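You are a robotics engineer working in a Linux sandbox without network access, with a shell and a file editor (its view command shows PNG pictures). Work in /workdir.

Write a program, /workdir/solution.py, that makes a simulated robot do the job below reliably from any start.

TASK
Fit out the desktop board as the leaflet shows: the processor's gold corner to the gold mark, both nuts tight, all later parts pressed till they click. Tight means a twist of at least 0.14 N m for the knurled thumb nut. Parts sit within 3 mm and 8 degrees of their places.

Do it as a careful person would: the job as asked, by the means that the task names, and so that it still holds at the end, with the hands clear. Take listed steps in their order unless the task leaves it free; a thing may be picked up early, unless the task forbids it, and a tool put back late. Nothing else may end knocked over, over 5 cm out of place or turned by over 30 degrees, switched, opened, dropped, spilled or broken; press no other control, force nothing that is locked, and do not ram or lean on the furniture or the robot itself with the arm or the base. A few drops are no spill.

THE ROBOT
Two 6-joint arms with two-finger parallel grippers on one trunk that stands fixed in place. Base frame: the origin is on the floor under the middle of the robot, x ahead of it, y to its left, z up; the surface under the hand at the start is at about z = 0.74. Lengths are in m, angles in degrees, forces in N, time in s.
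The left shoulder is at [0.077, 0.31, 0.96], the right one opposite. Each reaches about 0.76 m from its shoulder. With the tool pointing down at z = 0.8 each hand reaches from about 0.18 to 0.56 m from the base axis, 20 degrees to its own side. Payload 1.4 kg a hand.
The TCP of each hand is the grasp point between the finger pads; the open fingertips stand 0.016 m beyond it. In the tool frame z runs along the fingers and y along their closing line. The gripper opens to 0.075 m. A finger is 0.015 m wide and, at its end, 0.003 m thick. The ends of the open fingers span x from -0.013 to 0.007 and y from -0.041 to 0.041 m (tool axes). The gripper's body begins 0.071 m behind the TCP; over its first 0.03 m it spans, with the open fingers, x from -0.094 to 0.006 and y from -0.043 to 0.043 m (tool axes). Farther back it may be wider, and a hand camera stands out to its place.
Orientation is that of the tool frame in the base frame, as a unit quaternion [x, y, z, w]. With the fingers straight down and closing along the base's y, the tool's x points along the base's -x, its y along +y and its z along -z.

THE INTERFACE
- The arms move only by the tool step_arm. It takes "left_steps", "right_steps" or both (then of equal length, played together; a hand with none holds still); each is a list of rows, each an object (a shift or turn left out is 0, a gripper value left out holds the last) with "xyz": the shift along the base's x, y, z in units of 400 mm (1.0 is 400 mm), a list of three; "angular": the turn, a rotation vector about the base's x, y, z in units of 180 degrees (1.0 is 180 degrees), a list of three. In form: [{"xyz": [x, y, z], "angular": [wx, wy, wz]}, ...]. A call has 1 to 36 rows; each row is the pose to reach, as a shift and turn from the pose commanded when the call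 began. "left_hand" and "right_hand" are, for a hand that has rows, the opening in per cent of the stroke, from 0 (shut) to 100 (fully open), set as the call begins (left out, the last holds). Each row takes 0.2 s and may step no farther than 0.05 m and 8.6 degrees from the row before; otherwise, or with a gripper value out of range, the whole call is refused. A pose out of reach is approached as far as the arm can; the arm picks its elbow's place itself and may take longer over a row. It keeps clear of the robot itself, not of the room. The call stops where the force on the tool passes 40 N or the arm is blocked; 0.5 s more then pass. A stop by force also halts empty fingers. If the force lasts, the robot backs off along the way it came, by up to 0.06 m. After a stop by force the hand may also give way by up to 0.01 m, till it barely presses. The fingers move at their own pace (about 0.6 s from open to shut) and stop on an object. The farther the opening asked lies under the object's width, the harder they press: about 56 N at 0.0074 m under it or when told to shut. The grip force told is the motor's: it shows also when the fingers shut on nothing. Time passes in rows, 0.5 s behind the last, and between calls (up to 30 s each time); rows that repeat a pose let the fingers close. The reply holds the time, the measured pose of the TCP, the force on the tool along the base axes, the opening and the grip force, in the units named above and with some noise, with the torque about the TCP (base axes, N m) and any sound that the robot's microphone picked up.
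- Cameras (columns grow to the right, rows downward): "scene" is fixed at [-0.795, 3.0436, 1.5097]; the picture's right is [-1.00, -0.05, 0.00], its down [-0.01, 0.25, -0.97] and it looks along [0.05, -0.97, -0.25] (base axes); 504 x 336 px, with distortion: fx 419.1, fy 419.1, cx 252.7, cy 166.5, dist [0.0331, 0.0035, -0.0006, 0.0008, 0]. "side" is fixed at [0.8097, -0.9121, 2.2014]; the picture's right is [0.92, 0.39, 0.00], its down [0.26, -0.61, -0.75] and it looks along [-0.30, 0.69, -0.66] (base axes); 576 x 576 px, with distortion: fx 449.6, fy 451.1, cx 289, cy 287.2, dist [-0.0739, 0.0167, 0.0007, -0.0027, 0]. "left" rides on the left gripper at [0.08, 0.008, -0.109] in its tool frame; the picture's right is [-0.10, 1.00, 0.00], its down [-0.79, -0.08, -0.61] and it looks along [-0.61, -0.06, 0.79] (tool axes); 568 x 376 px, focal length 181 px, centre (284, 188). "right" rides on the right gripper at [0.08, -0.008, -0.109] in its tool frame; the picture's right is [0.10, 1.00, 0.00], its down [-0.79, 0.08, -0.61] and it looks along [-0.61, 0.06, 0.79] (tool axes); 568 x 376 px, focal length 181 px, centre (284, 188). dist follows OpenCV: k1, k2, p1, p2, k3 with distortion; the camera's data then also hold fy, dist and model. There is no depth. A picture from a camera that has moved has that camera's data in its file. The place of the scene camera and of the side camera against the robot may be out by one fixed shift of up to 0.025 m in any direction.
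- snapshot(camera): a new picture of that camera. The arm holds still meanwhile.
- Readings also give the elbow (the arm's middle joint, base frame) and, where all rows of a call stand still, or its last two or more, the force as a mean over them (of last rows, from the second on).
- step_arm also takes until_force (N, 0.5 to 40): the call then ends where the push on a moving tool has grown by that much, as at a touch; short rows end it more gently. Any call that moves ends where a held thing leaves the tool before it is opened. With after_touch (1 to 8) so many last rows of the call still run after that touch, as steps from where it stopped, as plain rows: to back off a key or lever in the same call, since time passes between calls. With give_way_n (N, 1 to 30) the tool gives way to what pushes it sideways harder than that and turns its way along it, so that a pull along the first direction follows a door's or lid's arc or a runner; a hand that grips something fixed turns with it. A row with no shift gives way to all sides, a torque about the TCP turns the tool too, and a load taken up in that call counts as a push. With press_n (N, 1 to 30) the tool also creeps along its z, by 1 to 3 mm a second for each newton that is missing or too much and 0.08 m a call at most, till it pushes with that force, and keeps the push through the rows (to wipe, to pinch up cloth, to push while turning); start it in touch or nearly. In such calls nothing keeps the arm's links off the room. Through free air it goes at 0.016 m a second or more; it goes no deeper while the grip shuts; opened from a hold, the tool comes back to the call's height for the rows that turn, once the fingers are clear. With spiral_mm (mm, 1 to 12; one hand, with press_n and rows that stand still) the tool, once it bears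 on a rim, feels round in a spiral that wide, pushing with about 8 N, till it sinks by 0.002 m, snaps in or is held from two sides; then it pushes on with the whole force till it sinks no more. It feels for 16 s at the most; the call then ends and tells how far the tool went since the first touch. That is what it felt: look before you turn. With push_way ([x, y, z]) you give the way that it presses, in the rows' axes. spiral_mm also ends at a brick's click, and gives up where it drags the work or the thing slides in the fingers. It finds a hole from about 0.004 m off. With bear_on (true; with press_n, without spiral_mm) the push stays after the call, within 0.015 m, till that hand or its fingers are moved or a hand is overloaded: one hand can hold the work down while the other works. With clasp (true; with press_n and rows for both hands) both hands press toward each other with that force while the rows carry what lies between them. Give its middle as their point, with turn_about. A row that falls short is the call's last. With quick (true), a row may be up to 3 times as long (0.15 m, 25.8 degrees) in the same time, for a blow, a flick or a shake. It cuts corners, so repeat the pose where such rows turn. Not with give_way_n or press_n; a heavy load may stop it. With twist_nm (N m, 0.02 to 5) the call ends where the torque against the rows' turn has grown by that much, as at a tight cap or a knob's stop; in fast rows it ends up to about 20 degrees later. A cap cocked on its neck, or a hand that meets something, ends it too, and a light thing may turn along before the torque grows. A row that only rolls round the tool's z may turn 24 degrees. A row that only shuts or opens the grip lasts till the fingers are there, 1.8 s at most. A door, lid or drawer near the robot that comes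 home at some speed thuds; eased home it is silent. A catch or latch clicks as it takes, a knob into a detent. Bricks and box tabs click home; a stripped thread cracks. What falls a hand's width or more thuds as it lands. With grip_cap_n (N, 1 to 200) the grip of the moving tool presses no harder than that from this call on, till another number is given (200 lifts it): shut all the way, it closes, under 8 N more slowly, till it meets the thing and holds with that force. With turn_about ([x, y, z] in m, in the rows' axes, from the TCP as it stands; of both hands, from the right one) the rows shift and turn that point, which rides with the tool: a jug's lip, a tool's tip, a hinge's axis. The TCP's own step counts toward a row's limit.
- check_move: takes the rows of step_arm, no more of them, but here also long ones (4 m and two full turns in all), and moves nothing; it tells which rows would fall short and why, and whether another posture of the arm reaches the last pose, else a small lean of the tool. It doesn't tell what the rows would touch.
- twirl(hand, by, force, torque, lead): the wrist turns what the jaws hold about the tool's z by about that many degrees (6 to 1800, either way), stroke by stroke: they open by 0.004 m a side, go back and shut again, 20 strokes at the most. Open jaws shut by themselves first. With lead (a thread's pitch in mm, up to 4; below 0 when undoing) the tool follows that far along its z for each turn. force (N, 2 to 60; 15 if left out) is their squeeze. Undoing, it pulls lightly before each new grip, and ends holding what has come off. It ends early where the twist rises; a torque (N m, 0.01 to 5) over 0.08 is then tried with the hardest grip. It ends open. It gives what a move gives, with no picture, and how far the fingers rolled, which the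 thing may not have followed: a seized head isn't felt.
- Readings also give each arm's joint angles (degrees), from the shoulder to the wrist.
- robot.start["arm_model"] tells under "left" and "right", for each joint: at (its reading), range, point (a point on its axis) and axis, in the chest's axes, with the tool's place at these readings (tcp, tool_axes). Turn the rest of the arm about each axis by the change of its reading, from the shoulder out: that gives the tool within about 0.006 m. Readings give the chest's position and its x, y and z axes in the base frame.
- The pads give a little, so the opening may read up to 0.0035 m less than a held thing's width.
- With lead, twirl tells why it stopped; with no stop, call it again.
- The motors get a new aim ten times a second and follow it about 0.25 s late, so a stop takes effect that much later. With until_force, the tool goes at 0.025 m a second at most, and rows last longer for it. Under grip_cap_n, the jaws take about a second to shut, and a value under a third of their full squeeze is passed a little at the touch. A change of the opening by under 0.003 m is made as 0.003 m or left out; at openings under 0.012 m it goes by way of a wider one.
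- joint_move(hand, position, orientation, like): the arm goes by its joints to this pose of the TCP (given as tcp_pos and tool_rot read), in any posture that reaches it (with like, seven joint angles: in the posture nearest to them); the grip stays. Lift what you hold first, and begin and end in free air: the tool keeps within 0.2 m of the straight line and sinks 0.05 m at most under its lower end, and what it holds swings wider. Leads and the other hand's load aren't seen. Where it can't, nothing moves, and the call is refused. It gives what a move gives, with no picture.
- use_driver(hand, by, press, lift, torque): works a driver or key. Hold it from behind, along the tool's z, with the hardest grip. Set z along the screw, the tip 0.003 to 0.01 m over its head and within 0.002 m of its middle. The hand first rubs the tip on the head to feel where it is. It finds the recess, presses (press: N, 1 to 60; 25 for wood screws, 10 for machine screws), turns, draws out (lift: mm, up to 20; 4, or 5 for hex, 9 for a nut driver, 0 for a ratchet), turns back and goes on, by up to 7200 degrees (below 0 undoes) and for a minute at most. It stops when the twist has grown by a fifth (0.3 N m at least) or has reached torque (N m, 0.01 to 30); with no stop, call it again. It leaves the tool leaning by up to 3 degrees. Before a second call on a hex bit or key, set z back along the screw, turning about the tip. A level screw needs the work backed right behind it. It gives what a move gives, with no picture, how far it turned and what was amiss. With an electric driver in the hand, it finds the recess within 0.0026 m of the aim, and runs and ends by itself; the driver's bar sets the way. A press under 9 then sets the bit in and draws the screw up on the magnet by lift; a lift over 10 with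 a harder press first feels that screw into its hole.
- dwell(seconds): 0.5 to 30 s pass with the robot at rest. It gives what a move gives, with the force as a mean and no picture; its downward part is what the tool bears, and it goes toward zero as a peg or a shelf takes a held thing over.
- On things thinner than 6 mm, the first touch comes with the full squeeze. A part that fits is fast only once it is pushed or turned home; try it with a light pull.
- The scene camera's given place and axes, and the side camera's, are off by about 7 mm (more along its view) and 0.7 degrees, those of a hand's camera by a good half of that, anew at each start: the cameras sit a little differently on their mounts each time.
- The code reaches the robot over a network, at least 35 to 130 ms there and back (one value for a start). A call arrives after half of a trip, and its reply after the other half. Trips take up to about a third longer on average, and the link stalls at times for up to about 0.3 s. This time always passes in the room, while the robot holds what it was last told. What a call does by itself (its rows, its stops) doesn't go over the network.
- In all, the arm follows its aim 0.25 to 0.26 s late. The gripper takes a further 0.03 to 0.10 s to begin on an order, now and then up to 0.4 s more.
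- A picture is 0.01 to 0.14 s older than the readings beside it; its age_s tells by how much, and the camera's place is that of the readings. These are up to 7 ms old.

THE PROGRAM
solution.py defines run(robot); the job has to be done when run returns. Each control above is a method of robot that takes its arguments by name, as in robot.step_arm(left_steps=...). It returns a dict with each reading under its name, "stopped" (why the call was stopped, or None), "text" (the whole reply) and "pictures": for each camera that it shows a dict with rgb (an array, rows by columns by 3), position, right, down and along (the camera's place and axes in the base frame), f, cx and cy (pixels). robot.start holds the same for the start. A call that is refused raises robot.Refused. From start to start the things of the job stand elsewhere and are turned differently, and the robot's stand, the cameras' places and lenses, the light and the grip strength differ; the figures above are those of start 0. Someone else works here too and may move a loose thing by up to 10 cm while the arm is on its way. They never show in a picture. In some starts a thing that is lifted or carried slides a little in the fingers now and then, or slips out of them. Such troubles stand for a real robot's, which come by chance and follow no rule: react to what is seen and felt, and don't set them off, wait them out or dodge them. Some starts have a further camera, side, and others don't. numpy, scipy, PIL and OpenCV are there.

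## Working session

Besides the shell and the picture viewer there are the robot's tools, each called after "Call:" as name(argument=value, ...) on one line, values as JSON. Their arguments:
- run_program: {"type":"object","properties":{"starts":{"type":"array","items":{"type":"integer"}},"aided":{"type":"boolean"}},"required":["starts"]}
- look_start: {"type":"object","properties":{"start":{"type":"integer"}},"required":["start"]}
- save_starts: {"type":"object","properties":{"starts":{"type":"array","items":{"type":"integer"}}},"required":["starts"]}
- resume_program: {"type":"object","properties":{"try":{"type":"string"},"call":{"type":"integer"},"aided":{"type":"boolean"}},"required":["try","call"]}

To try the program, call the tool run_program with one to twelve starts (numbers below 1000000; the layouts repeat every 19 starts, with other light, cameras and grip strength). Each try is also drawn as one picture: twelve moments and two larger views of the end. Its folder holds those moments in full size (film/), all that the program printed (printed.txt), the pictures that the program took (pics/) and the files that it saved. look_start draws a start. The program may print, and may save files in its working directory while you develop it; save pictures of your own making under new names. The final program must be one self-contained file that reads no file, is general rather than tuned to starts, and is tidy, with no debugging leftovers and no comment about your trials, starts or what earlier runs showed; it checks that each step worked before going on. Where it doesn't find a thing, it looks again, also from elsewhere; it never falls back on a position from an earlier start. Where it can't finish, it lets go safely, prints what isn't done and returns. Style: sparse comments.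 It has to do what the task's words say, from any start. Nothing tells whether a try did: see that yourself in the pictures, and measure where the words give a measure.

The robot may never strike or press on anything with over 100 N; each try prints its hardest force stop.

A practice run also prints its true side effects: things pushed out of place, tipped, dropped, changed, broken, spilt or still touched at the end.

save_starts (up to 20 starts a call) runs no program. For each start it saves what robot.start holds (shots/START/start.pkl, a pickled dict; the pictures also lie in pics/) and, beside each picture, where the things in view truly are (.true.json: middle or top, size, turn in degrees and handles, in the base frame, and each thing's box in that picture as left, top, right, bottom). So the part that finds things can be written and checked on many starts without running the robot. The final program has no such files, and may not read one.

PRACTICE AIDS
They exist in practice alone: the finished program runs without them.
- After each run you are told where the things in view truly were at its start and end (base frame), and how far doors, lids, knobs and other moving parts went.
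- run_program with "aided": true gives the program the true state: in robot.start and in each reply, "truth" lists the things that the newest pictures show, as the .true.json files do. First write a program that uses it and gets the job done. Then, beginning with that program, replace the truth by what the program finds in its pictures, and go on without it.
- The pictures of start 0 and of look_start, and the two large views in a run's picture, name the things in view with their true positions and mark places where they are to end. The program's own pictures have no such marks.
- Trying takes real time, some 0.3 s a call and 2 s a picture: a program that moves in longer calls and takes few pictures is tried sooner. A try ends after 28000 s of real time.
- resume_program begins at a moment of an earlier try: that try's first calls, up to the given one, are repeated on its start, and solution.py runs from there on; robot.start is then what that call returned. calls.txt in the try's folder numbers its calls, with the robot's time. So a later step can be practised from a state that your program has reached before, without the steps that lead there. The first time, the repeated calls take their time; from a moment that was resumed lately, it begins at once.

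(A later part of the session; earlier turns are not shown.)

View /workdir/v/a.png

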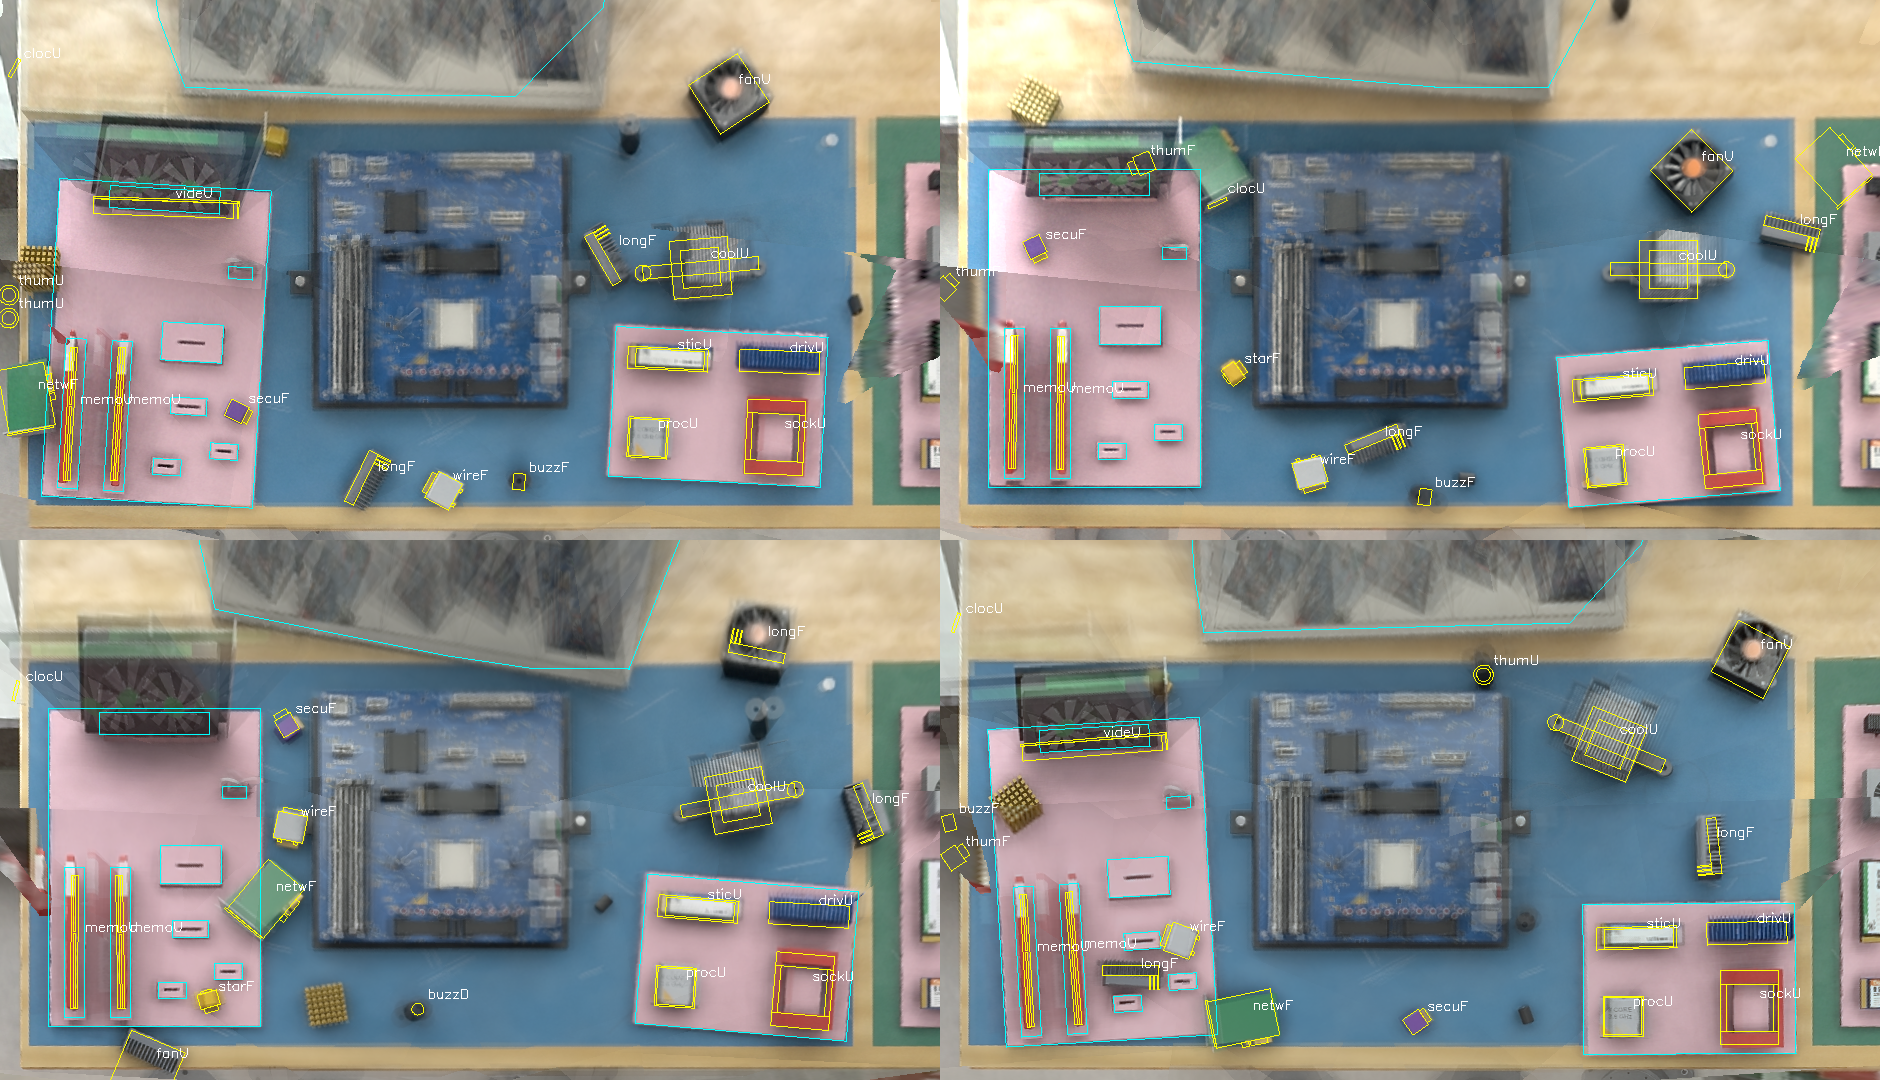

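```bash
cd /workdir; ls; wc -l src/*.py
```

```text
__pycache__
boards.pkl
caldata.pkl
data
dev
kin8.pkl
look.py
mk.sh
pics
poses8.pkl
pv.py
runs
sfm.py
sfm8.pkl
shots
show.py
solution.py
src
start0
t1.py
t10.py
t11.py
t12.py
t13.py
t14.py
t15.py
t16.py
t17.py
t18.py
t19.py
t2.py
t20.py
t21.py
t22.py
t23.py
t24.py
t25.py
t26.py
t3.py
t30.py
t31.py
t32.py
t33.py
t34.py
t4.py
t40.py
t41.py
t42.py
t43.py
t44.py
t45.py
t46.py
t47.py
t5.py
t6.py
t7.py
t8.py
t9.py
tab.py
tools
v
vw.py
x1.py
x2.py
x3.py
x4.py
x5.py
xlib.py
  158 src/a_geom.py
  131 src/b_render.py
  173 src/c_models.py
  157 src/d_track.py
  136 src/e_calib.py
   73 src/f_arm.py
   65 src/g_terrain.py
  170 src/h_find.py
   64 src/i_kinds.py
  134 src/j_scene.py
   26 src/z_dev.py
 1287 total
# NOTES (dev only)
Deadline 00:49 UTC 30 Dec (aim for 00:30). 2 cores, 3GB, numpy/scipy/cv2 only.
```

```bash
cd /workdir; cat src/a_geom.py src/b_render.py
```

```text
"""Fits out the desktop board with two arms, guided by the two hand cameras."""
import itertools
import re

import cv2
import numpy as np
from scipy.spatial.transform import Rotation

MM = 1e-3
DEG = np.pi / 180
SIDE = {'left': 1, 'right': -1}
OTHER = {'left': 'right', 'right': 'left'}
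X, Y, Z = np.eye(3)


# ---------------------------------------------------------------- geometry

def turn(axis, angle):
    """Rotation matrices about a coordinate axis, for one angle or an array of them."""
    c, s = np.cos(angle), np.sin(angle)
    R = np.zeros(np.shape(angle) + (3, 3))
    i, j = (axis + 1) % 3, (axis + 2) % 3
    R[..., axis, axis], R[..., i, i], R[..., j, j], R[..., j, i], R[..., i, j] = 1, c, c, s, -s
    return R


def rx(angle):
    return turn(0, angle)


def ry(angle):
    return turn(1, angle)


def rz(angle):
    return turn(2, angle)


def pose(R=np.eye(3), p=(0, 0, 0)):
    T = np.zeros(np.broadcast_shapes(np.shape(R)[:-2], np.shape(p)[:-1]) + (4, 4))
    T[..., :3, :3], T[..., :3, 3], T[..., 3, 3] = R, p, 1
    return T


def inv(T):
    R = np.swapaxes(T[..., :3, :3], -1, -2)
    return pose(R, -(R @ T[..., :3, 3:])[..., 0])


def apply(T, points):
    return points @ np.swapaxes(T[..., :3, :3], -1, -2) + T[..., None, :3, 3].reshape(
        T.shape[:-2] + (1,) * (np.ndim(points) > 1) + (3,))


def rotvec(R):
    return Rotation.from_matrix(R).as_rotvec()


def rotmat(w):
    return Rotation.from_rotvec(w).as_matrix()


def moved(T, step):
    """T shifted by step[:3] and turned by step[3:] about its own origin, in the outer axes."""
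    return pose(rotmat(step[3:]) @ T[:3, :3], T[:3, 3] + step[:3])


def shifted(T, shift):
    return pose(T[..., :3, :3], T[..., :3, 3] + shift)


def difference(A, B):
    """The step for which moved(B, step) is A."""
    return np.r_[A[:3, 3] - B[:3, 3], rotvec(A[:3, :3] @ B[:3, :3].T)]


def norm(v):
    return np.linalg.norm(v, axis=-1)


def spread(shift, angle):
    """A diagonal pose covariance from standard deviations in mm and degrees."""
    return np.diag(np.r_[np.ones(3) * shift * MM, np.ones(3) * angle * DEG] ** 2)


# ---------------------------------------------------------------- arm kinematics

TOOL = np.array([[0., 0, 1], [0, 1, 0], [-1, 0, 0]])
AXES = (2, 1, 1, 1, 2, 0)
LINKS = np.array([(0.02, 0, 0), (0, 0, 0.264), (0.245, 0, 0.06), (0.074, 0, 0), (0, 0, 0), (0.1663, 0, -0.044)])
LOW = np.array([-140, -88, -76.2, -88, -88, -118]) * DEG
HIGH = np.array([140, 118, 85, 88, 88, 118]) * DEG
RAKE = ry(-1.0 * DEG)


def shoulder(side):
    return np.array([0.06, 0.3 * SIDE[side], 0.96])


def chain(side, q):
    """Tool pose, joint origins and joint axes, for one set of joint angles or an array of them."""
    p, R, origins, axes = shoulder(side) + 0 * q[..., :3], RAKE, [], []
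    for j in range(6):
        R = R @ turn(AXES[j], q[..., j])
        origins.append(p)
        axes.append(R[..., AXES[j]])
        p = p + R @ LINKS[j]
    return pose(R @ TOOL, p), np.stack(origins, -2), np.stack(axes, -2)


def fk(side, q):
    return chain(side, q)[0]


def told_pose(side, q):
    """The tool's pose as the robot reckons it, which leaves out the rake of the arm's base."""
    T = fk(side, q)
    return pose(RAKE.T @ T[..., :3, :3], shoulder(side) + (T[..., :3, 3] - shoulder(side)) @ RAKE)


def jacobian(side, q, point=None):
    T, origins, axes = chain(side, q)
    return np.vstack([np.cross(axes, (T[:3, 3] if point is None else point) - origins).T, axes.T])


def ik(side, T):
    """Joint angles and their least distance from a limit, which is negative out of reach."""
    R = RAKE.T @ T[..., :3, :3] @ TOOL.T
    w = (T[..., :3, 3] - shoulder(side)) @ RAKE - R @ LINKS[5]
    base = np.arctan2(w[..., 1], w[..., 0])
    R = rz(-base) @ R
    pitch = np.arctan2(-R[..., 2, 0], R[..., 0, 0])
    x = np.hypot(w[..., 0], w[..., 1]) - LINKS[0, 0] - LINKS[3, 0] * np.cos(pitch)
    z = w[..., 2] + LINKS[3, 0] * np.sin(pitch)
    a, b = norm(LINKS[1]), norm(LINKS[2])
    cosine = (x * x + z * z - a * a - b * b) / (2 * a * b)
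    bend = np.arccos(np.clip(cosine, -1, 1))
    upper = np.arctan2(x, z) - np.arctan2(b * np.sin(bend), a + b * np.cos(bend))
    elbow = bend - np.arctan2(LINKS[2, 0], LINKS[2, 2])
    q = np.stack([base, upper, elbow, pitch - upper - elbow, np.arcsin(np.clip(R[..., 1, 0], -1, 1)),
                  np.arctan2(-R[..., 1, 2], R[..., 1, 1])], -1)
    room = np.minimum(q - LOW, HIGH - q)
    room[..., 2] = np.minimum(0.4 * bend + np.minimum(1 - cosine, 0), HIGH[2] - elbow)
    return q, room.min(-1)


def pointing(yaw=0.0, tilt=0.0, roll=0.0):
    """Tool axes: fingers down, leaned by tilt toward the heading yaw, and rolled."""
    return rz(yaw) @ ry(-tilt) @ np.diag([-1., 1, -1]) @ rz(roll)


def weight_torque(side, q):
    T, origins, axes = chain(side, q)
    centres = np.array([origins[1:3].mean(0), origins[2:4].mean(0), 0.3 * origins[3] + 0.7 * origins[4],
                        apply(T, np.array([-0.044, 0, -0.15])), apply(T, np.array([-0.035, 0, -0.09]))])
    weights = -9.81 * np.array([1.4, 1.0, 0.45, 0.4, 0.65])[:, None] * Z
    return np.array([axes[j] @ np.cross(centres - origins[j], weights)[max(0, j - 1):].sum(0) for j in range(6)])


# ---------------------------------------------------------------- solids and their pictures

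WIDTH, HEIGHT, FOCAL = 568, 376, 181.0
CENTRE = np.array([283.5, 187.5])


class Solid:
    """A convex body within planes. One that isn't hard is only a mark on another."""

    def __init__(self, normals, offsets, corners, colour, hard=True):
        self.normals, self.offsets, self.corners, self.colour, self.hard = normals, offsets, corners, colour, hard


def prism(outline, axis, extent, colour, hard=True):
    """A polygon drawn out along an axis. Here and below lengths are given in mm."""
    outline = np.array(outline, float) * MM
    i, j = (axis + 1) % 3, (axis + 2) % 3
    edges = np.roll(outline, -1, 0) - outline
    out = np.c_[edges[:, 1], -edges[:, 0]] / norm(edges)[:, None]
    out *= np.sign(out[0] @ (outline[0] - outline.mean(0)))
    low, high = sorted(np.array(span(extent)) * MM)
    normals, corners = np.zeros((len(out) + 2, 3)), np.zeros((2 * len(out), 3))
    normals[:-2, [i, j]], normals[-2:, axis] = out, (-1, 1)
    corners[:, [i, j]], corners[:, axis] = np.tile(outline, (2, 1)), np.repeat([low, high], len(out))
    return Solid(normals, np.r_[(out * outline).sum(1), -low, high], corners, colour, hard)


def taper(first, last, colour, hard=True):
    """The body between two level rectangles, each given as x bounds, y bounds and z."""
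    corners = np.array([[(x, y, z) for x, y in ((a, c), (b, c), (b, d), (a, d))] for (a, b), (c, d), z in (first, last)]) * MM
    normals = np.vstack([np.cross(np.roll(corners[0], -1, 0) - corners[0], corners[1] - corners[0]), Z, Z])
    points = np.vstack([corners[0], corners[:, 0]])
    normals *= (np.sign(((points - corners.mean((0, 1))) * normals).sum(1)) / norm(normals))[:, None]
    return Solid(normals, (normals * points).sum(1), corners.reshape(8, 3), colour, hard)


def span(extent):
    return (-extent / 2, extent / 2) if np.isscalar(extent) else tuple(extent)


def box(x, y, z, colour, at=(0, 0), hard=True):
    """Each extent is a pair of bounds, or one size about the middle."""
    (x0, x1), (y0, y1) = np.add(span(x), at[0]), np.add(span(y), at[1])
    return prism([(x0, y0), (x1, y0), (x1, y1), (x0, y1)], 2, z, colour, hard)


def disc(at, diameter, extent, colour, axis=2, hard=True, sides=12):
    angles = (np.arange(sides) + 0.5) * 2 * np.pi / sides
    outline = np.add(at, 1.015 * diameter / 2 * np.c_[np.cos(angles), np.sin(angles)])
    return prism(outline, axis, extent, colour, hard)


class Model:
    def __init__(self, solids):
        self.solids = solids
        self.normals = np.vstack([s.normals for s in solids])
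        self.offsets = np.concatenate([s.offsets for s in solids])
        self.colours = np.vstack([np.tile(s.colour, (len(s.offsets), 1)) for s in solids]).astype(np.float32)
        self.ends = np.cumsum([0] + [len(s.offsets) for s in solids])
        self.bounds = np.array([(s.corners.min(0), s.corners.max(0)) for s in solids])
        self.boxes = np.array([list(itertools.product(*b.T)) for b in self.bounds])
        self.low, self.high = self.bounds[:, 0].min(0), self.bounds[:, 1].max(0)
        self.middle = (self.low + self.high) / 2
        self.corners = np.vstack([s.corners for s in solids])
        self.hulls = [s.corners for s in solids if s.hard]


def project(camera, points):
    local = (points - camera[:3, 3]) @ camera[:3, :3]
    return local[..., :2] / np.maximum(local[..., 2:], 0.004) * FOCAL + CENTRE


def rays(camera, pixels):
    return np.concatenate([(pixels - CENTRE) / FOCAL, np.ones_like(pixels[..., :1])], -1) @ camera[:3, :3].T


def window(camera, points, margin):
    pixels = project(camera, points)
    low = np.clip(pixels.min(0) - margin, 0, (WIDTH, HEIGHT)).astype(int)
    high = np.clip(pixels.max(0) + margin + 1, 0, (WIDTH, HEIGHT)).astype(int)
    return (*low, *high)


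def shade(normals):
    return 0.66 + 0.34 * normals[:, 2:]


def render(things, camera, frame, zoom=2):
    """Face colours, and the face, inverse depth and thing at each subpixel. things: (model, pose) pairs."""
    u0, v0, u1, v1 = frame
    size = np.array([u1 - u0, v1 - v0]) * zoom
    us, vs = [((start + (np.arange(n) + 0.5) / zoom - 0.5 - c) / FOCAL).astype(np.float32)
              for start, n, c in zip((u0, v0), size, CENTRE)]
    near = np.zeros(size[::-1], np.float32)
    face = np.zeros(size[::-1], np.int32)
    colours, owners = [np.zeros((1, 3))], [-1]
    for index, (model, T) in enumerate(things):
        M = inv(camera) @ T
        normals = model.normals @ M[:3, :3].T
        offsets = model.offsets + normals @ M[:3, 3]
        planes = (normals / np.where(abs(offsets) < 1e-7, 1e-7, offsets)[:, None]).astype(np.float32)
        corners = model.boxes @ M[:3, :3].T + M[:3, 3]
        pixels = (project(np.eye(4), corners) - (u0, v0) + 0.5) * zoom
        lows, highs = np.clip(pixels.min(1), 0, size).astype(int), np.clip(pixels.max(1) + 1, 0, size).astype(int)
        for k in np.flatnonzero((highs > lows).all(1) & (corners[..., 2].max(1) > 0.004)):
            (a, b), (c, d) = lows[k], highs[k]
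            ids = np.arange(model.ends[k], model.ends[k + 1])
            front = offsets[ids] <= -1e-7
            if not front.any():
                continue
            P = planes[ids, :, None, None]
            w = (P[:, 0] * us[a:c] + P[:, 2]) + P[:, 1] * vs[b:d, None]
            entry = w[front].min(0)
            hit = (entry > w[~front].max(0)) & (entry > near[b:d, a:c])
            np.copyto(near[b:d, a:c], entry, where=hit)
            for n in np.flatnonzero(front):
                np.copyto(face[b:d, a:c], ids[n] + len(owners), where=hit & (w[n] == entry))
        colours.append(model.colours * shade(model.normals @ T[:3, :3].T))
        owners += [index] * len(offsets)
    return np.vstack(colours).astype(np.float32), face, near, np.array(owners)[face]


def shrink(image, zoom):
    return cv2.resize(image.astype(np.float32), (image.shape[1] // zoom, image.shape[0] // zoom),
                      interpolation=cv2.INTER_AREA)


def blur(image, sigma):
    return cv2.GaussianBlur(image, (0, 0), sigma)
```

```bash
cd /workdir; cat src/c_models.py src/d_track.py
```

```text
# ---------------------------------------------------------------- the board and its parts

WHITE, BLACK, SLIT = (185, 185, 178), (52, 52, 54), (40, 40, 40)
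SILVER, STEEL, GREY = (165, 168, 170), (130, 132, 136), (92, 94, 100)
GOLD, RED, GREEN = (190, 150, 60), (175, 58, 55), (65, 130, 88)
BLUE, MAT, PINK, WOOD = (48, 76, 130), (65, 104, 131), (190, 152, 162), (180, 150, 100)
GROUNDS = np.float32([MAT, PINK, WOOD, (215, 195, 155)])
TABLE_Z, BOARD_Z = 0.74, 0.754
SOCKET = (-48, -15)
STUDS = ((-48, 43), (-48, -73))


def rim(at, inner, wall, height, colour, gap=0):
    x, y = np.divide(inner, 2)
    solids = [box(2 * (x + wall), (s * y, s * (y + wall)), height, colour, at) for s in (1, -1)]
    runs = [(gap / 2, y), (-y, -gap / 2)] if gap else [(-y, y)]
    return solids + [box((s * x, s * (x + wall)), run, height, colour, at) for s in (1, -1) for run in runs]


def tray(at, inner, wall, floor, height, colour, gap=0):
    return rim(at, inner, wall, (0, height), colour, gap) + [box(*inner, (0, floor), colour, at)]


def slot(at, outer, height, colour, wall=2.3):
    return [box(*outer, (0, height), colour, at),
            box(*np.subtract(outer, 2 * wall), (0, height + 0.03), np.multiply(colour, 0.3), at, False)]


def board_solids():
    solids = [box(244, 244, (-1.6, 0), BLUE), box(255, 255, (-14, -8.7), BLACK), box(23, 299, (-14, -10.5), BLACK)]
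    solids += [disc((0, y), 9, (-11, -7.2), WHITE) for y in (-139.7, 139.7)]
    solids += [disc((x, y), 6, (0, 1.5), SILVER, hard=False) for x in (-116, 116) for y in (-116, 116)]
    solids += tray(SOCKET, (40.5, 40.5), 3, 3, 5.7, WHITE, 20) + tray((62, 38), (36.6, 36.6), 1.9, 1.5, 4, BLACK, 20)
    solids += tray((14, -20), (22.6, 80.7), 1.9, 2, 9, BLACK, 34) + [box(22, (22.3, 27.5), (0, 5.5), WHITE, (14, 0))]
    solids += tray((104, 102), (12.8, 12.8), 2, 1, 4.3, WHITE)
    for y in (18, -48):
        solids += tray((-109, y), (14.6, 56.6), 1.8, 1, 3.5, BLACK, 26)
    for at, length in (((58, -14), 27.4), ((54, -70), 31.4), ((62, 98), 19.4), ((104, 66), 19.4), ((108, -50), 89.4)):
        solids += slot(at, (7.4, length), 6.2, WHITE, 1.8)
    solids += slot((18, 50), (8.1, 24.3), 8.5, BLACK, 2)
    for y, colour in ((106, WHITE), (96, BLACK), (86, WHITE), (76, BLACK)):
        solids += slot((-42, y), (138.2, 7.5), 6, colour, 2.4)
        solids += [box(5, 7.5, (0, 10.6), colour, (-42 + x, y)) for x in (-71.6, 71.6)]
    for at in STUDS:
        solids += [disc(at, 9, (0, 13.8), STEEL), disc(at, 5, (13.8, 31.5), SILVER)]
    for x, length, height in ((-16, 24, 27.6), (-46, 22, 15.6), (-72, 18, 29.6), (-96, 18, 25.6)):
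        solids.append(box(length, 22, (0, height), SILVER, (x, -111)))
    for k in range(10):
        at = (-93.5, 38 - 13 * k)
        solids += [disc(at, 6.1, (0, 6.8), SILVER, sides=8), disc(at, 4.2, (0, 6.85), (160, 70, 75), 2, False, 8)]
    return solids + [prism([(-85, 28.5), (-85, 16), (-72.5, 16)], 2, (0, 0.05), GOLD, False)]


BOARD = Model(board_solids())


FOAMS = {'network card': ((3, -36), (38, 61), 27), 'wireless module': ((-61, -36), (17, 36), 23),
         'start button': ((-104, -74), (16, 28), 15), 'security module': ((-123, -18), (16, 28), 15),
         'clock cell': ((75, -80), (12, 24), 20), 'video card': ((144, 0), (22, 110), 86)}


def rack_solids():
    solids = [box(318, 212, (0, 5), PINK)] + [box(150, 20, (5, 11), PINK, (-75, y)) for y in (34, 80)]
    for at, size, length in FOAMS.values():
        solids += [box(*size, (5, 11), PINK, at), box(2.8, length, (5, 11.03), SLIT, at, False)]
    return solids


RACK, PAD = Model(rack_solids()), Model([box(150, 212, (0, 5), PINK)])


def processor():
    return [box(40, 40, (0, 3), (55, 80, 62)), box(36.8, 36.8, (3, 7), (175, 176, 177)),
            prism([(-17, 17), (-5, 17), (-17, 5)], 2, (3, 7.03), GOLD, False)]


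def socket_frame():
    return [box((s * 23.5, s * 37), 58, (0, 8), RED) for s in (1, -1)] + [
        box(47, (s * 23.5, s * 29), (0, 8), RED) for s in (1, -1)]


def cooler():
    solids = [box(12.7, 116, (4, 7), GREY), box(58, 58, (7.6, 30), STEEL), box(38, 38, (0, 7.6), BLACK)]
    for y in (-58, 58):
        solids += [disc((0, y), 16, (4, 7), GREY), disc((0, y), 5.6, (4, 7.03), (40, 60, 80), hard=False)]
    return solids + rim((0, 0), (58.4, 58.4), 1.8, (27, 33.5), (70, 72, 76), 30)


def nut():
    return [disc((0, 0), 13.5, (0, 6.8), BLACK), disc((0, 0), 19.6, (6.8, 24), BLACK, sides=16),
            disc((0, 0), 4.6, (0, 24.03), (15, 15, 15), hard=False)]


def fan():
    return [box(58, 58, (0, 14.7), BLACK), disc((0, 0), 55, (0, 14.72), (38, 38, 38), 2, False, 20),
            disc((0, 0), 18, (0, 14.8), (230, 160, 110), 2, False, 16)] + [
        disc((x, y), 4, (0, 15), SILVER, 2, False, 8) for x in (-24.5, 24.5) for y in (-24.5, 24.5)]


def square_sink():
    places = np.linspace(-16.4, 16.4, 7)
    return [box(36, 36, (0, 4), np.multiply(GOLD, 0.5))] + [
        box(3.2, 3.2, (4, 15), np.multiply(GOLD, 0.8), (x, y)) for x in places for y in places]


def long_sink():
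    return [box(14, 56, (0, 9.7), GREY)] + [box(14, 1.1, (9.7, 24), GREY, (0, y)) for y in np.linspace(-27.45, 27.45, 14)]


def cell():
    return [disc((0, 10), 20, 3.2, SILVER, axis=0, sides=20)]


def drive():
    return [box(22, 80, (0, 2), (40, 90, 55)), box(21, (35, 40), (0, 2.05), GOLD, hard=False),
            box(18.3, (-36.4, 32.2), (2, 3.5), (215, 215, 215)), box((5.4, 9.15), (-36.4, 32.2), (2, 3.53), (40, 80, 150), hard=False)]


def drive_sink():
    return [box(22, 80, (0, 11), (42, 66, 116))]


def memory():
    return [box(133, 7, (4.4, 34), RED), box((31, 62), 7.4, (29, 34.2), (200, 200, 200), hard=False),
            box((-66, 8), 2, (0, 4.4), GOLD), box((10, 66), 2, (0, 4.4), GOLD)]


def module(width, length, top, tongue, colour):
    return [box(width, length, (5, top), colour), box(2.2, tongue, (0, 5), GOLD)]


def wireless():
    return module(9, 30, 32, 22, SILVER) + [disc((0, y), 4, (32, 35), GOLD, sides=8) for y in (-8, 8)]


def start_button():
    return module(12.5, 20, 20, 14, (210, 170, 30)) + [disc((0, 0), 11, (20, 22), BLACK)]


def security():
    return module(8, 18, 24, 14, (110, 70, 150))


def buzzer():
    return [disc((0, 0), 12, (0, 16), BLACK, sides=16), disc((0, 0), 2.5, (0, 16.1), SILVER, 2, False, 8)]


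def network_card():
    return [box(2, (-38, 26), (5, 52), GREEN), box(2, (-13, -6), (0, 5), GOLD), box(2, (-4, 13), (0, 5), GOLD),
            box((-15, 1), (-40, -38), (7, 54), SILVER)]


def video_card():
    solids = [box(2, (-72, 73), (5, 68), (25, 30, 28)), box((-16, -1), (-68, 72), (9, 65), BLACK),
              box((-16, 1), (-73.2, -72), (6, 70), SILVER), box((-12, -4), (-55, 60), (10, 65.1), (60, 170, 80), hard=False)]
    return solids + [disc((y, 37), 14, (-16.3, -2), (60, 150, 80), 0, False) for y in (-32, 35)]


FINGER = ((14.6, -7, 0.05, 2.7), (-12.2, -30.5, 0.85, 7.5), (-54, -67.6, 3.5, 24.7), (-62, -75, 3.8, 25))


def fingers(opening):
    """Both fingers in the tool frame, from sections that give z, the back's x, and the inner and outer y."""
    sections = [[((back, 5.5), s * (opening / MM / 2 + np.array([inner, outer])), z) for z, back, inner, outer in FINGER]
                for s in (1, -1)]
    return Model([taper(a, b, BLACK) for finger in sections for a, b in zip(finger, finger[1:])])


def palm(opening):
    """The gripper's body and the fingers' sliders."""
    return Model([box((-94, 6), 88, (-101, -71), BLACK), box((-80, 6), opening / MM + 52, (-76, -60), BLACK),
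                  box((-70, 14), 76, (-90, -76), BLACK), disc((-44, 0), 76, (-166, -100), BLACK)])

# ---------------------------------------------------------------- fitting a model to pictures

class View:
    """One picture of a hand camera with the state of its arm."""

    def __init__(self, side, rgb, q, lag, opening):
        self.side, self.pixels, self.q, self.lag, self.opening = side, rgb, q, lag, opening
        self.camera = self.tool = self.backdrop = None
        self.hand = []
        self.gain = np.ones(3, np.float32)
        self.blocked = np.zeros((HEIGHT, WIDTH), np.uint8)

    def crop(self, frame):
        return self.pixels[frame[1]:frame[3], frame[0]:frame[2]].astype(np.float32) / self.gain


def sample(image, points):
    flat = points.reshape(len(points), -1, 2).astype(np.float32)
    values = cv2.remap(image, flat[..., 0], flat[..., 1], cv2.INTER_LINEAR, borderMode=cv2.BORDER_REPLICATE)
    return values.reshape(points.shape[:-1] + image.shape[2:])


def surroundings(real, cover, scale=1.0):
    """The picture with the covered pixels filled in from around them."""
    known = cv2.erode((cover < 0.01).astype(np.float32), np.ones((2 * int(scale + 1) + 1,) * 2))
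    total, weight = 1e-6 * real.mean((0, 1)), 1e-6
    for sigma, share in ((2.5 * scale, 1), (8 * scale, 0.02)):
        total = total + share * blur(real * known[..., None], sigma)
        weight = weight + share * blur(known, sigma)[..., None]
    return total / weight


def tint(colours, face, zoom, behind, real, usable):
    """Draws the face colours toward those in the picture."""
    rows = face.ravel()
    fine = lambda image: cv2.resize(image, face.shape[::-1], interpolation=cv2.INTER_NEAREST)
    area = np.bincount(rows, fine(usable.astype(np.float32)).ravel(), len(colours))[:, None] / zoom ** 2
    fitted = colours.copy()
    for _ in range(3):
        miss = (real - blur(shrink(fitted[face], zoom) + behind, 0.6)) * usable[..., None]
        sums = np.stack([np.bincount(rows, fine(miss[..., c].copy()).ravel(), len(colours)) for c in range(3)], 1)
        fitted[1:] += ((1.3 * sums / zoom ** 2 + 1.5 * (colours - fitted)) / (area + 3))[1:]
    return fitted


class Edges:
    """Points on the visible edges of a model, each with its likeliest offsets in the picture."""

    STEP, HALF = 0.5, 6

    def __init__(self, view, model, T, others, reach, scale=1.0, adapt=False, most=500):
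        self.camera, self.count = view.camera, 0
        frame = window(view.camera, apply(T, model.corners), reach + 6 * scale)
        if min(frame[2] - frame[0], frame[3] - frame[1]) < 8:
            return
        zoom = 3 if (frame[2] - frame[0]) * (frame[3] - frame[1]) < 16000 else 2
        colours, face, near, owner = render([(model, T)] + others, view.camera, frame, zoom)
        real, cover = view.crop(frame), shrink(owner >= 0, zoom)
        behind = (1 - cover)[..., None] * surroundings(real, cover, scale)
        if adapt:
            colours = tint(colours, face, zoom, behind, real, view.blocked[frame[1]:frame[3], frame[0]:frame[2]] == 0)
        expected = blur(shrink(colours[face], zoom) + behind, 0.8 * scale)
        real = blur(real, 0.8 * np.sqrt(scale ** 2 - 0.6))
        kernel = np.ones((2 * zoom + 1,) * 2)
        own, rest = [cv2.dilate(near * mask, kernel)[zoom // 2::zoom, zoom // 2::zoom] for mask in (owner == 0, owner > 0)]
        usable = (own > 0) & (rest < own * 1.002) & (view.blocked[frame[1]:frame[3], frame[0]:frame[2]] == 0)
        usable[:3], usable[-3:], usable[:, :3], usable[:, -3:] = False, False, False, False
        at, normals = self.strongest(expected, usable, scale, most)
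        self.count = len(at)
        if self.count:
            self.pixels, self.normals, self.scale = at + frame[:2], normals, scale
            depth = 1 / own[at[:, 1].astype(int), at[:, 0].astype(int)]
            self.points = apply(inv(T), view.camera[:3, 3] + rays(view.camera, self.pixels) * depth[:, None])
            self.match(expected, real, at, reach)

    @staticmethod
    def strongest(image, usable, scale, most):
        gx, gy = [cv2.Scharr(image, cv2.CV_32F, *d) / 32 for d in ((1, 0), (0, 1))]
        xx, yy, xy = (gx * gx).sum(2), (gy * gy).sum(2), (gx * gy).sum(2)
        strength = np.sqrt(xx + yy) * scale / np.sqrt(image.mean(2) + 20)
        v, u = np.nonzero(usable & (strength > 0.55))
        at = np.c_[u, v].astype(float)
        if not len(at):
            return at, at
        angle = 0.5 * np.arctan2(2 * xy[v, u], xx[v, u] - yy[v, u])
        normals = np.c_[np.cos(angle), np.sin(angle)]
        keep = np.flatnonzero((strength[v, u] >= sample(strength, at + normals)) &
                              (strength[v, u] >= sample(strength, at - normals)))
        keep = np.random.default_rng(0).permutation(keep)[:most]
        return at[keep], normals[keep]

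    def match(self, expected, real, at, reach):
        step = self.STEP * self.scale
        n = int(np.ceil(reach / step)) + 1
        along = self.normals[:, ::-1] * (1, -1) * self.scale

        def profiles(image, half):
            line = at[:, None] + self.normals[:, None] * (np.arange(-half, half + 1) * step)[:, None]
            return sum(sample(image, line + k * along[:, None]) for k in (-1, 0, 1)) / 3

        weights = np.exp(-0.5 * (np.arange(-self.HALF, self.HALF + 1) / 3.2) ** 2).astype(np.float32)
        weights /= weights.sum()
        want = profiles(expected, self.HALF).transpose(0, 2, 1)
        seen = np.lib.stride_tricks.sliding_window_view(profiles(real, self.HALF + n), len(weights), 1)
        want, seen = want - (want @ weights)[..., None], seen - (seen @ weights)[..., None]
        power = ((want ** 2) @ weights).sum(1)[:, None]
        score = np.einsum('nck,nsck->ns', want * weights, seen) / np.sqrt(
            power * (((seen ** 2) @ weights).sum(2) + 0.06 * power + 6))
        left, middle, right = score[:, :-2], score[:, 1:-1], score[:, 2:]
        peaks = np.where((middle >= left) & (middle > right), middle, 0)
        offsets = (np.arange(1 - n, n) + 0.5 * (right - left) / np.maximum(2 * middle - left - right, 1e-6)) * step
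        best = np.argsort(-peaks, 1)[:, :3]
        self.offsets = np.take_along_axis(offsets, best, 1)
        self.quality = np.clip((np.take_along_axis(peaks, best, 1) - 0.4) / 0.5, 0, 1) ** 2

    def linearise(self, T):
        """Present offsets of the points, and their change with a step of the model."""
        world = apply(T, self.points)
        local = (world - self.camera[:3, 3]) @ self.camera[:3, :3]
        ray = local[:, :2] / local[:, 2:]
        slope = np.c_[self.normals, -(self.normals * ray).sum(1)] * FOCAL / local[:, 2:] @ self.camera[:3, :3].T
        offsets = ((ray * FOCAL + CENTRE - self.pixels) * self.normals).sum(1)
        return offsets, np.c_[slope, np.cross(world - T[:3, 3], slope)]


class Fit:
    """The pose that best fits the edges, its covariance, and the share of edges that agree."""

    def __init__(self, model, prior, covariance, views, others=(), rounds=(1, 1), start=None, most=500):
        self.T, self.covariance = (prior if start is None else start), covariance
        self.information, self.share, self.count = np.zeros((6, 6)), 0.0, 0
        precision = np.linalg.inv(covariance)
        for k, scale in enumerate(rounds):
            reach = scale * (6 if k == 0 or scale > 1 else 3)
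            sets = [Edges(v, model, self.T, list(others(v) if callable(others) else others), reach, scale,
                          scale == 1 and (k > 0 or len(rounds) == 1), most) for v in views]
            sets = [e for e in sets if e.count]
            if not sets:
                return
            self.solve(sets, prior, precision, scale, reach / 2)

    def solve(self, sets, prior, precision, scale, width):
        offsets, quality = np.vstack([e.offsets for e in sets]), np.vstack([e.quality for e in sets])
        for sigma in np.r_[np.geomspace(width, 0.45 * scale, 6), [0.45 * scale] * 2]:
            now, J = [np.concatenate(a) for a in zip(*[e.linearise(self.T) for e in sets])]
            error = offsets - now[:, None]
            likely = quality * np.exp(-0.5 * (error / sigma) ** 2)
            likely /= likely.sum(1, keepdims=True) + 0.15
            weight = likely.sum(1)
            noise = (2.2 * sigma) ** 2
            self.information = (J.T * weight) @ J / noise
            self.covariance = np.linalg.inv(self.information + precision)
            pull = J.T @ (likely * error).sum(1) / noise + precision @ difference(prior, self.T)
            self.T = moved(self.T, self.covariance @ pull)
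        self.share, self.count = weight.mean() * 1.15, weight.sum()
```

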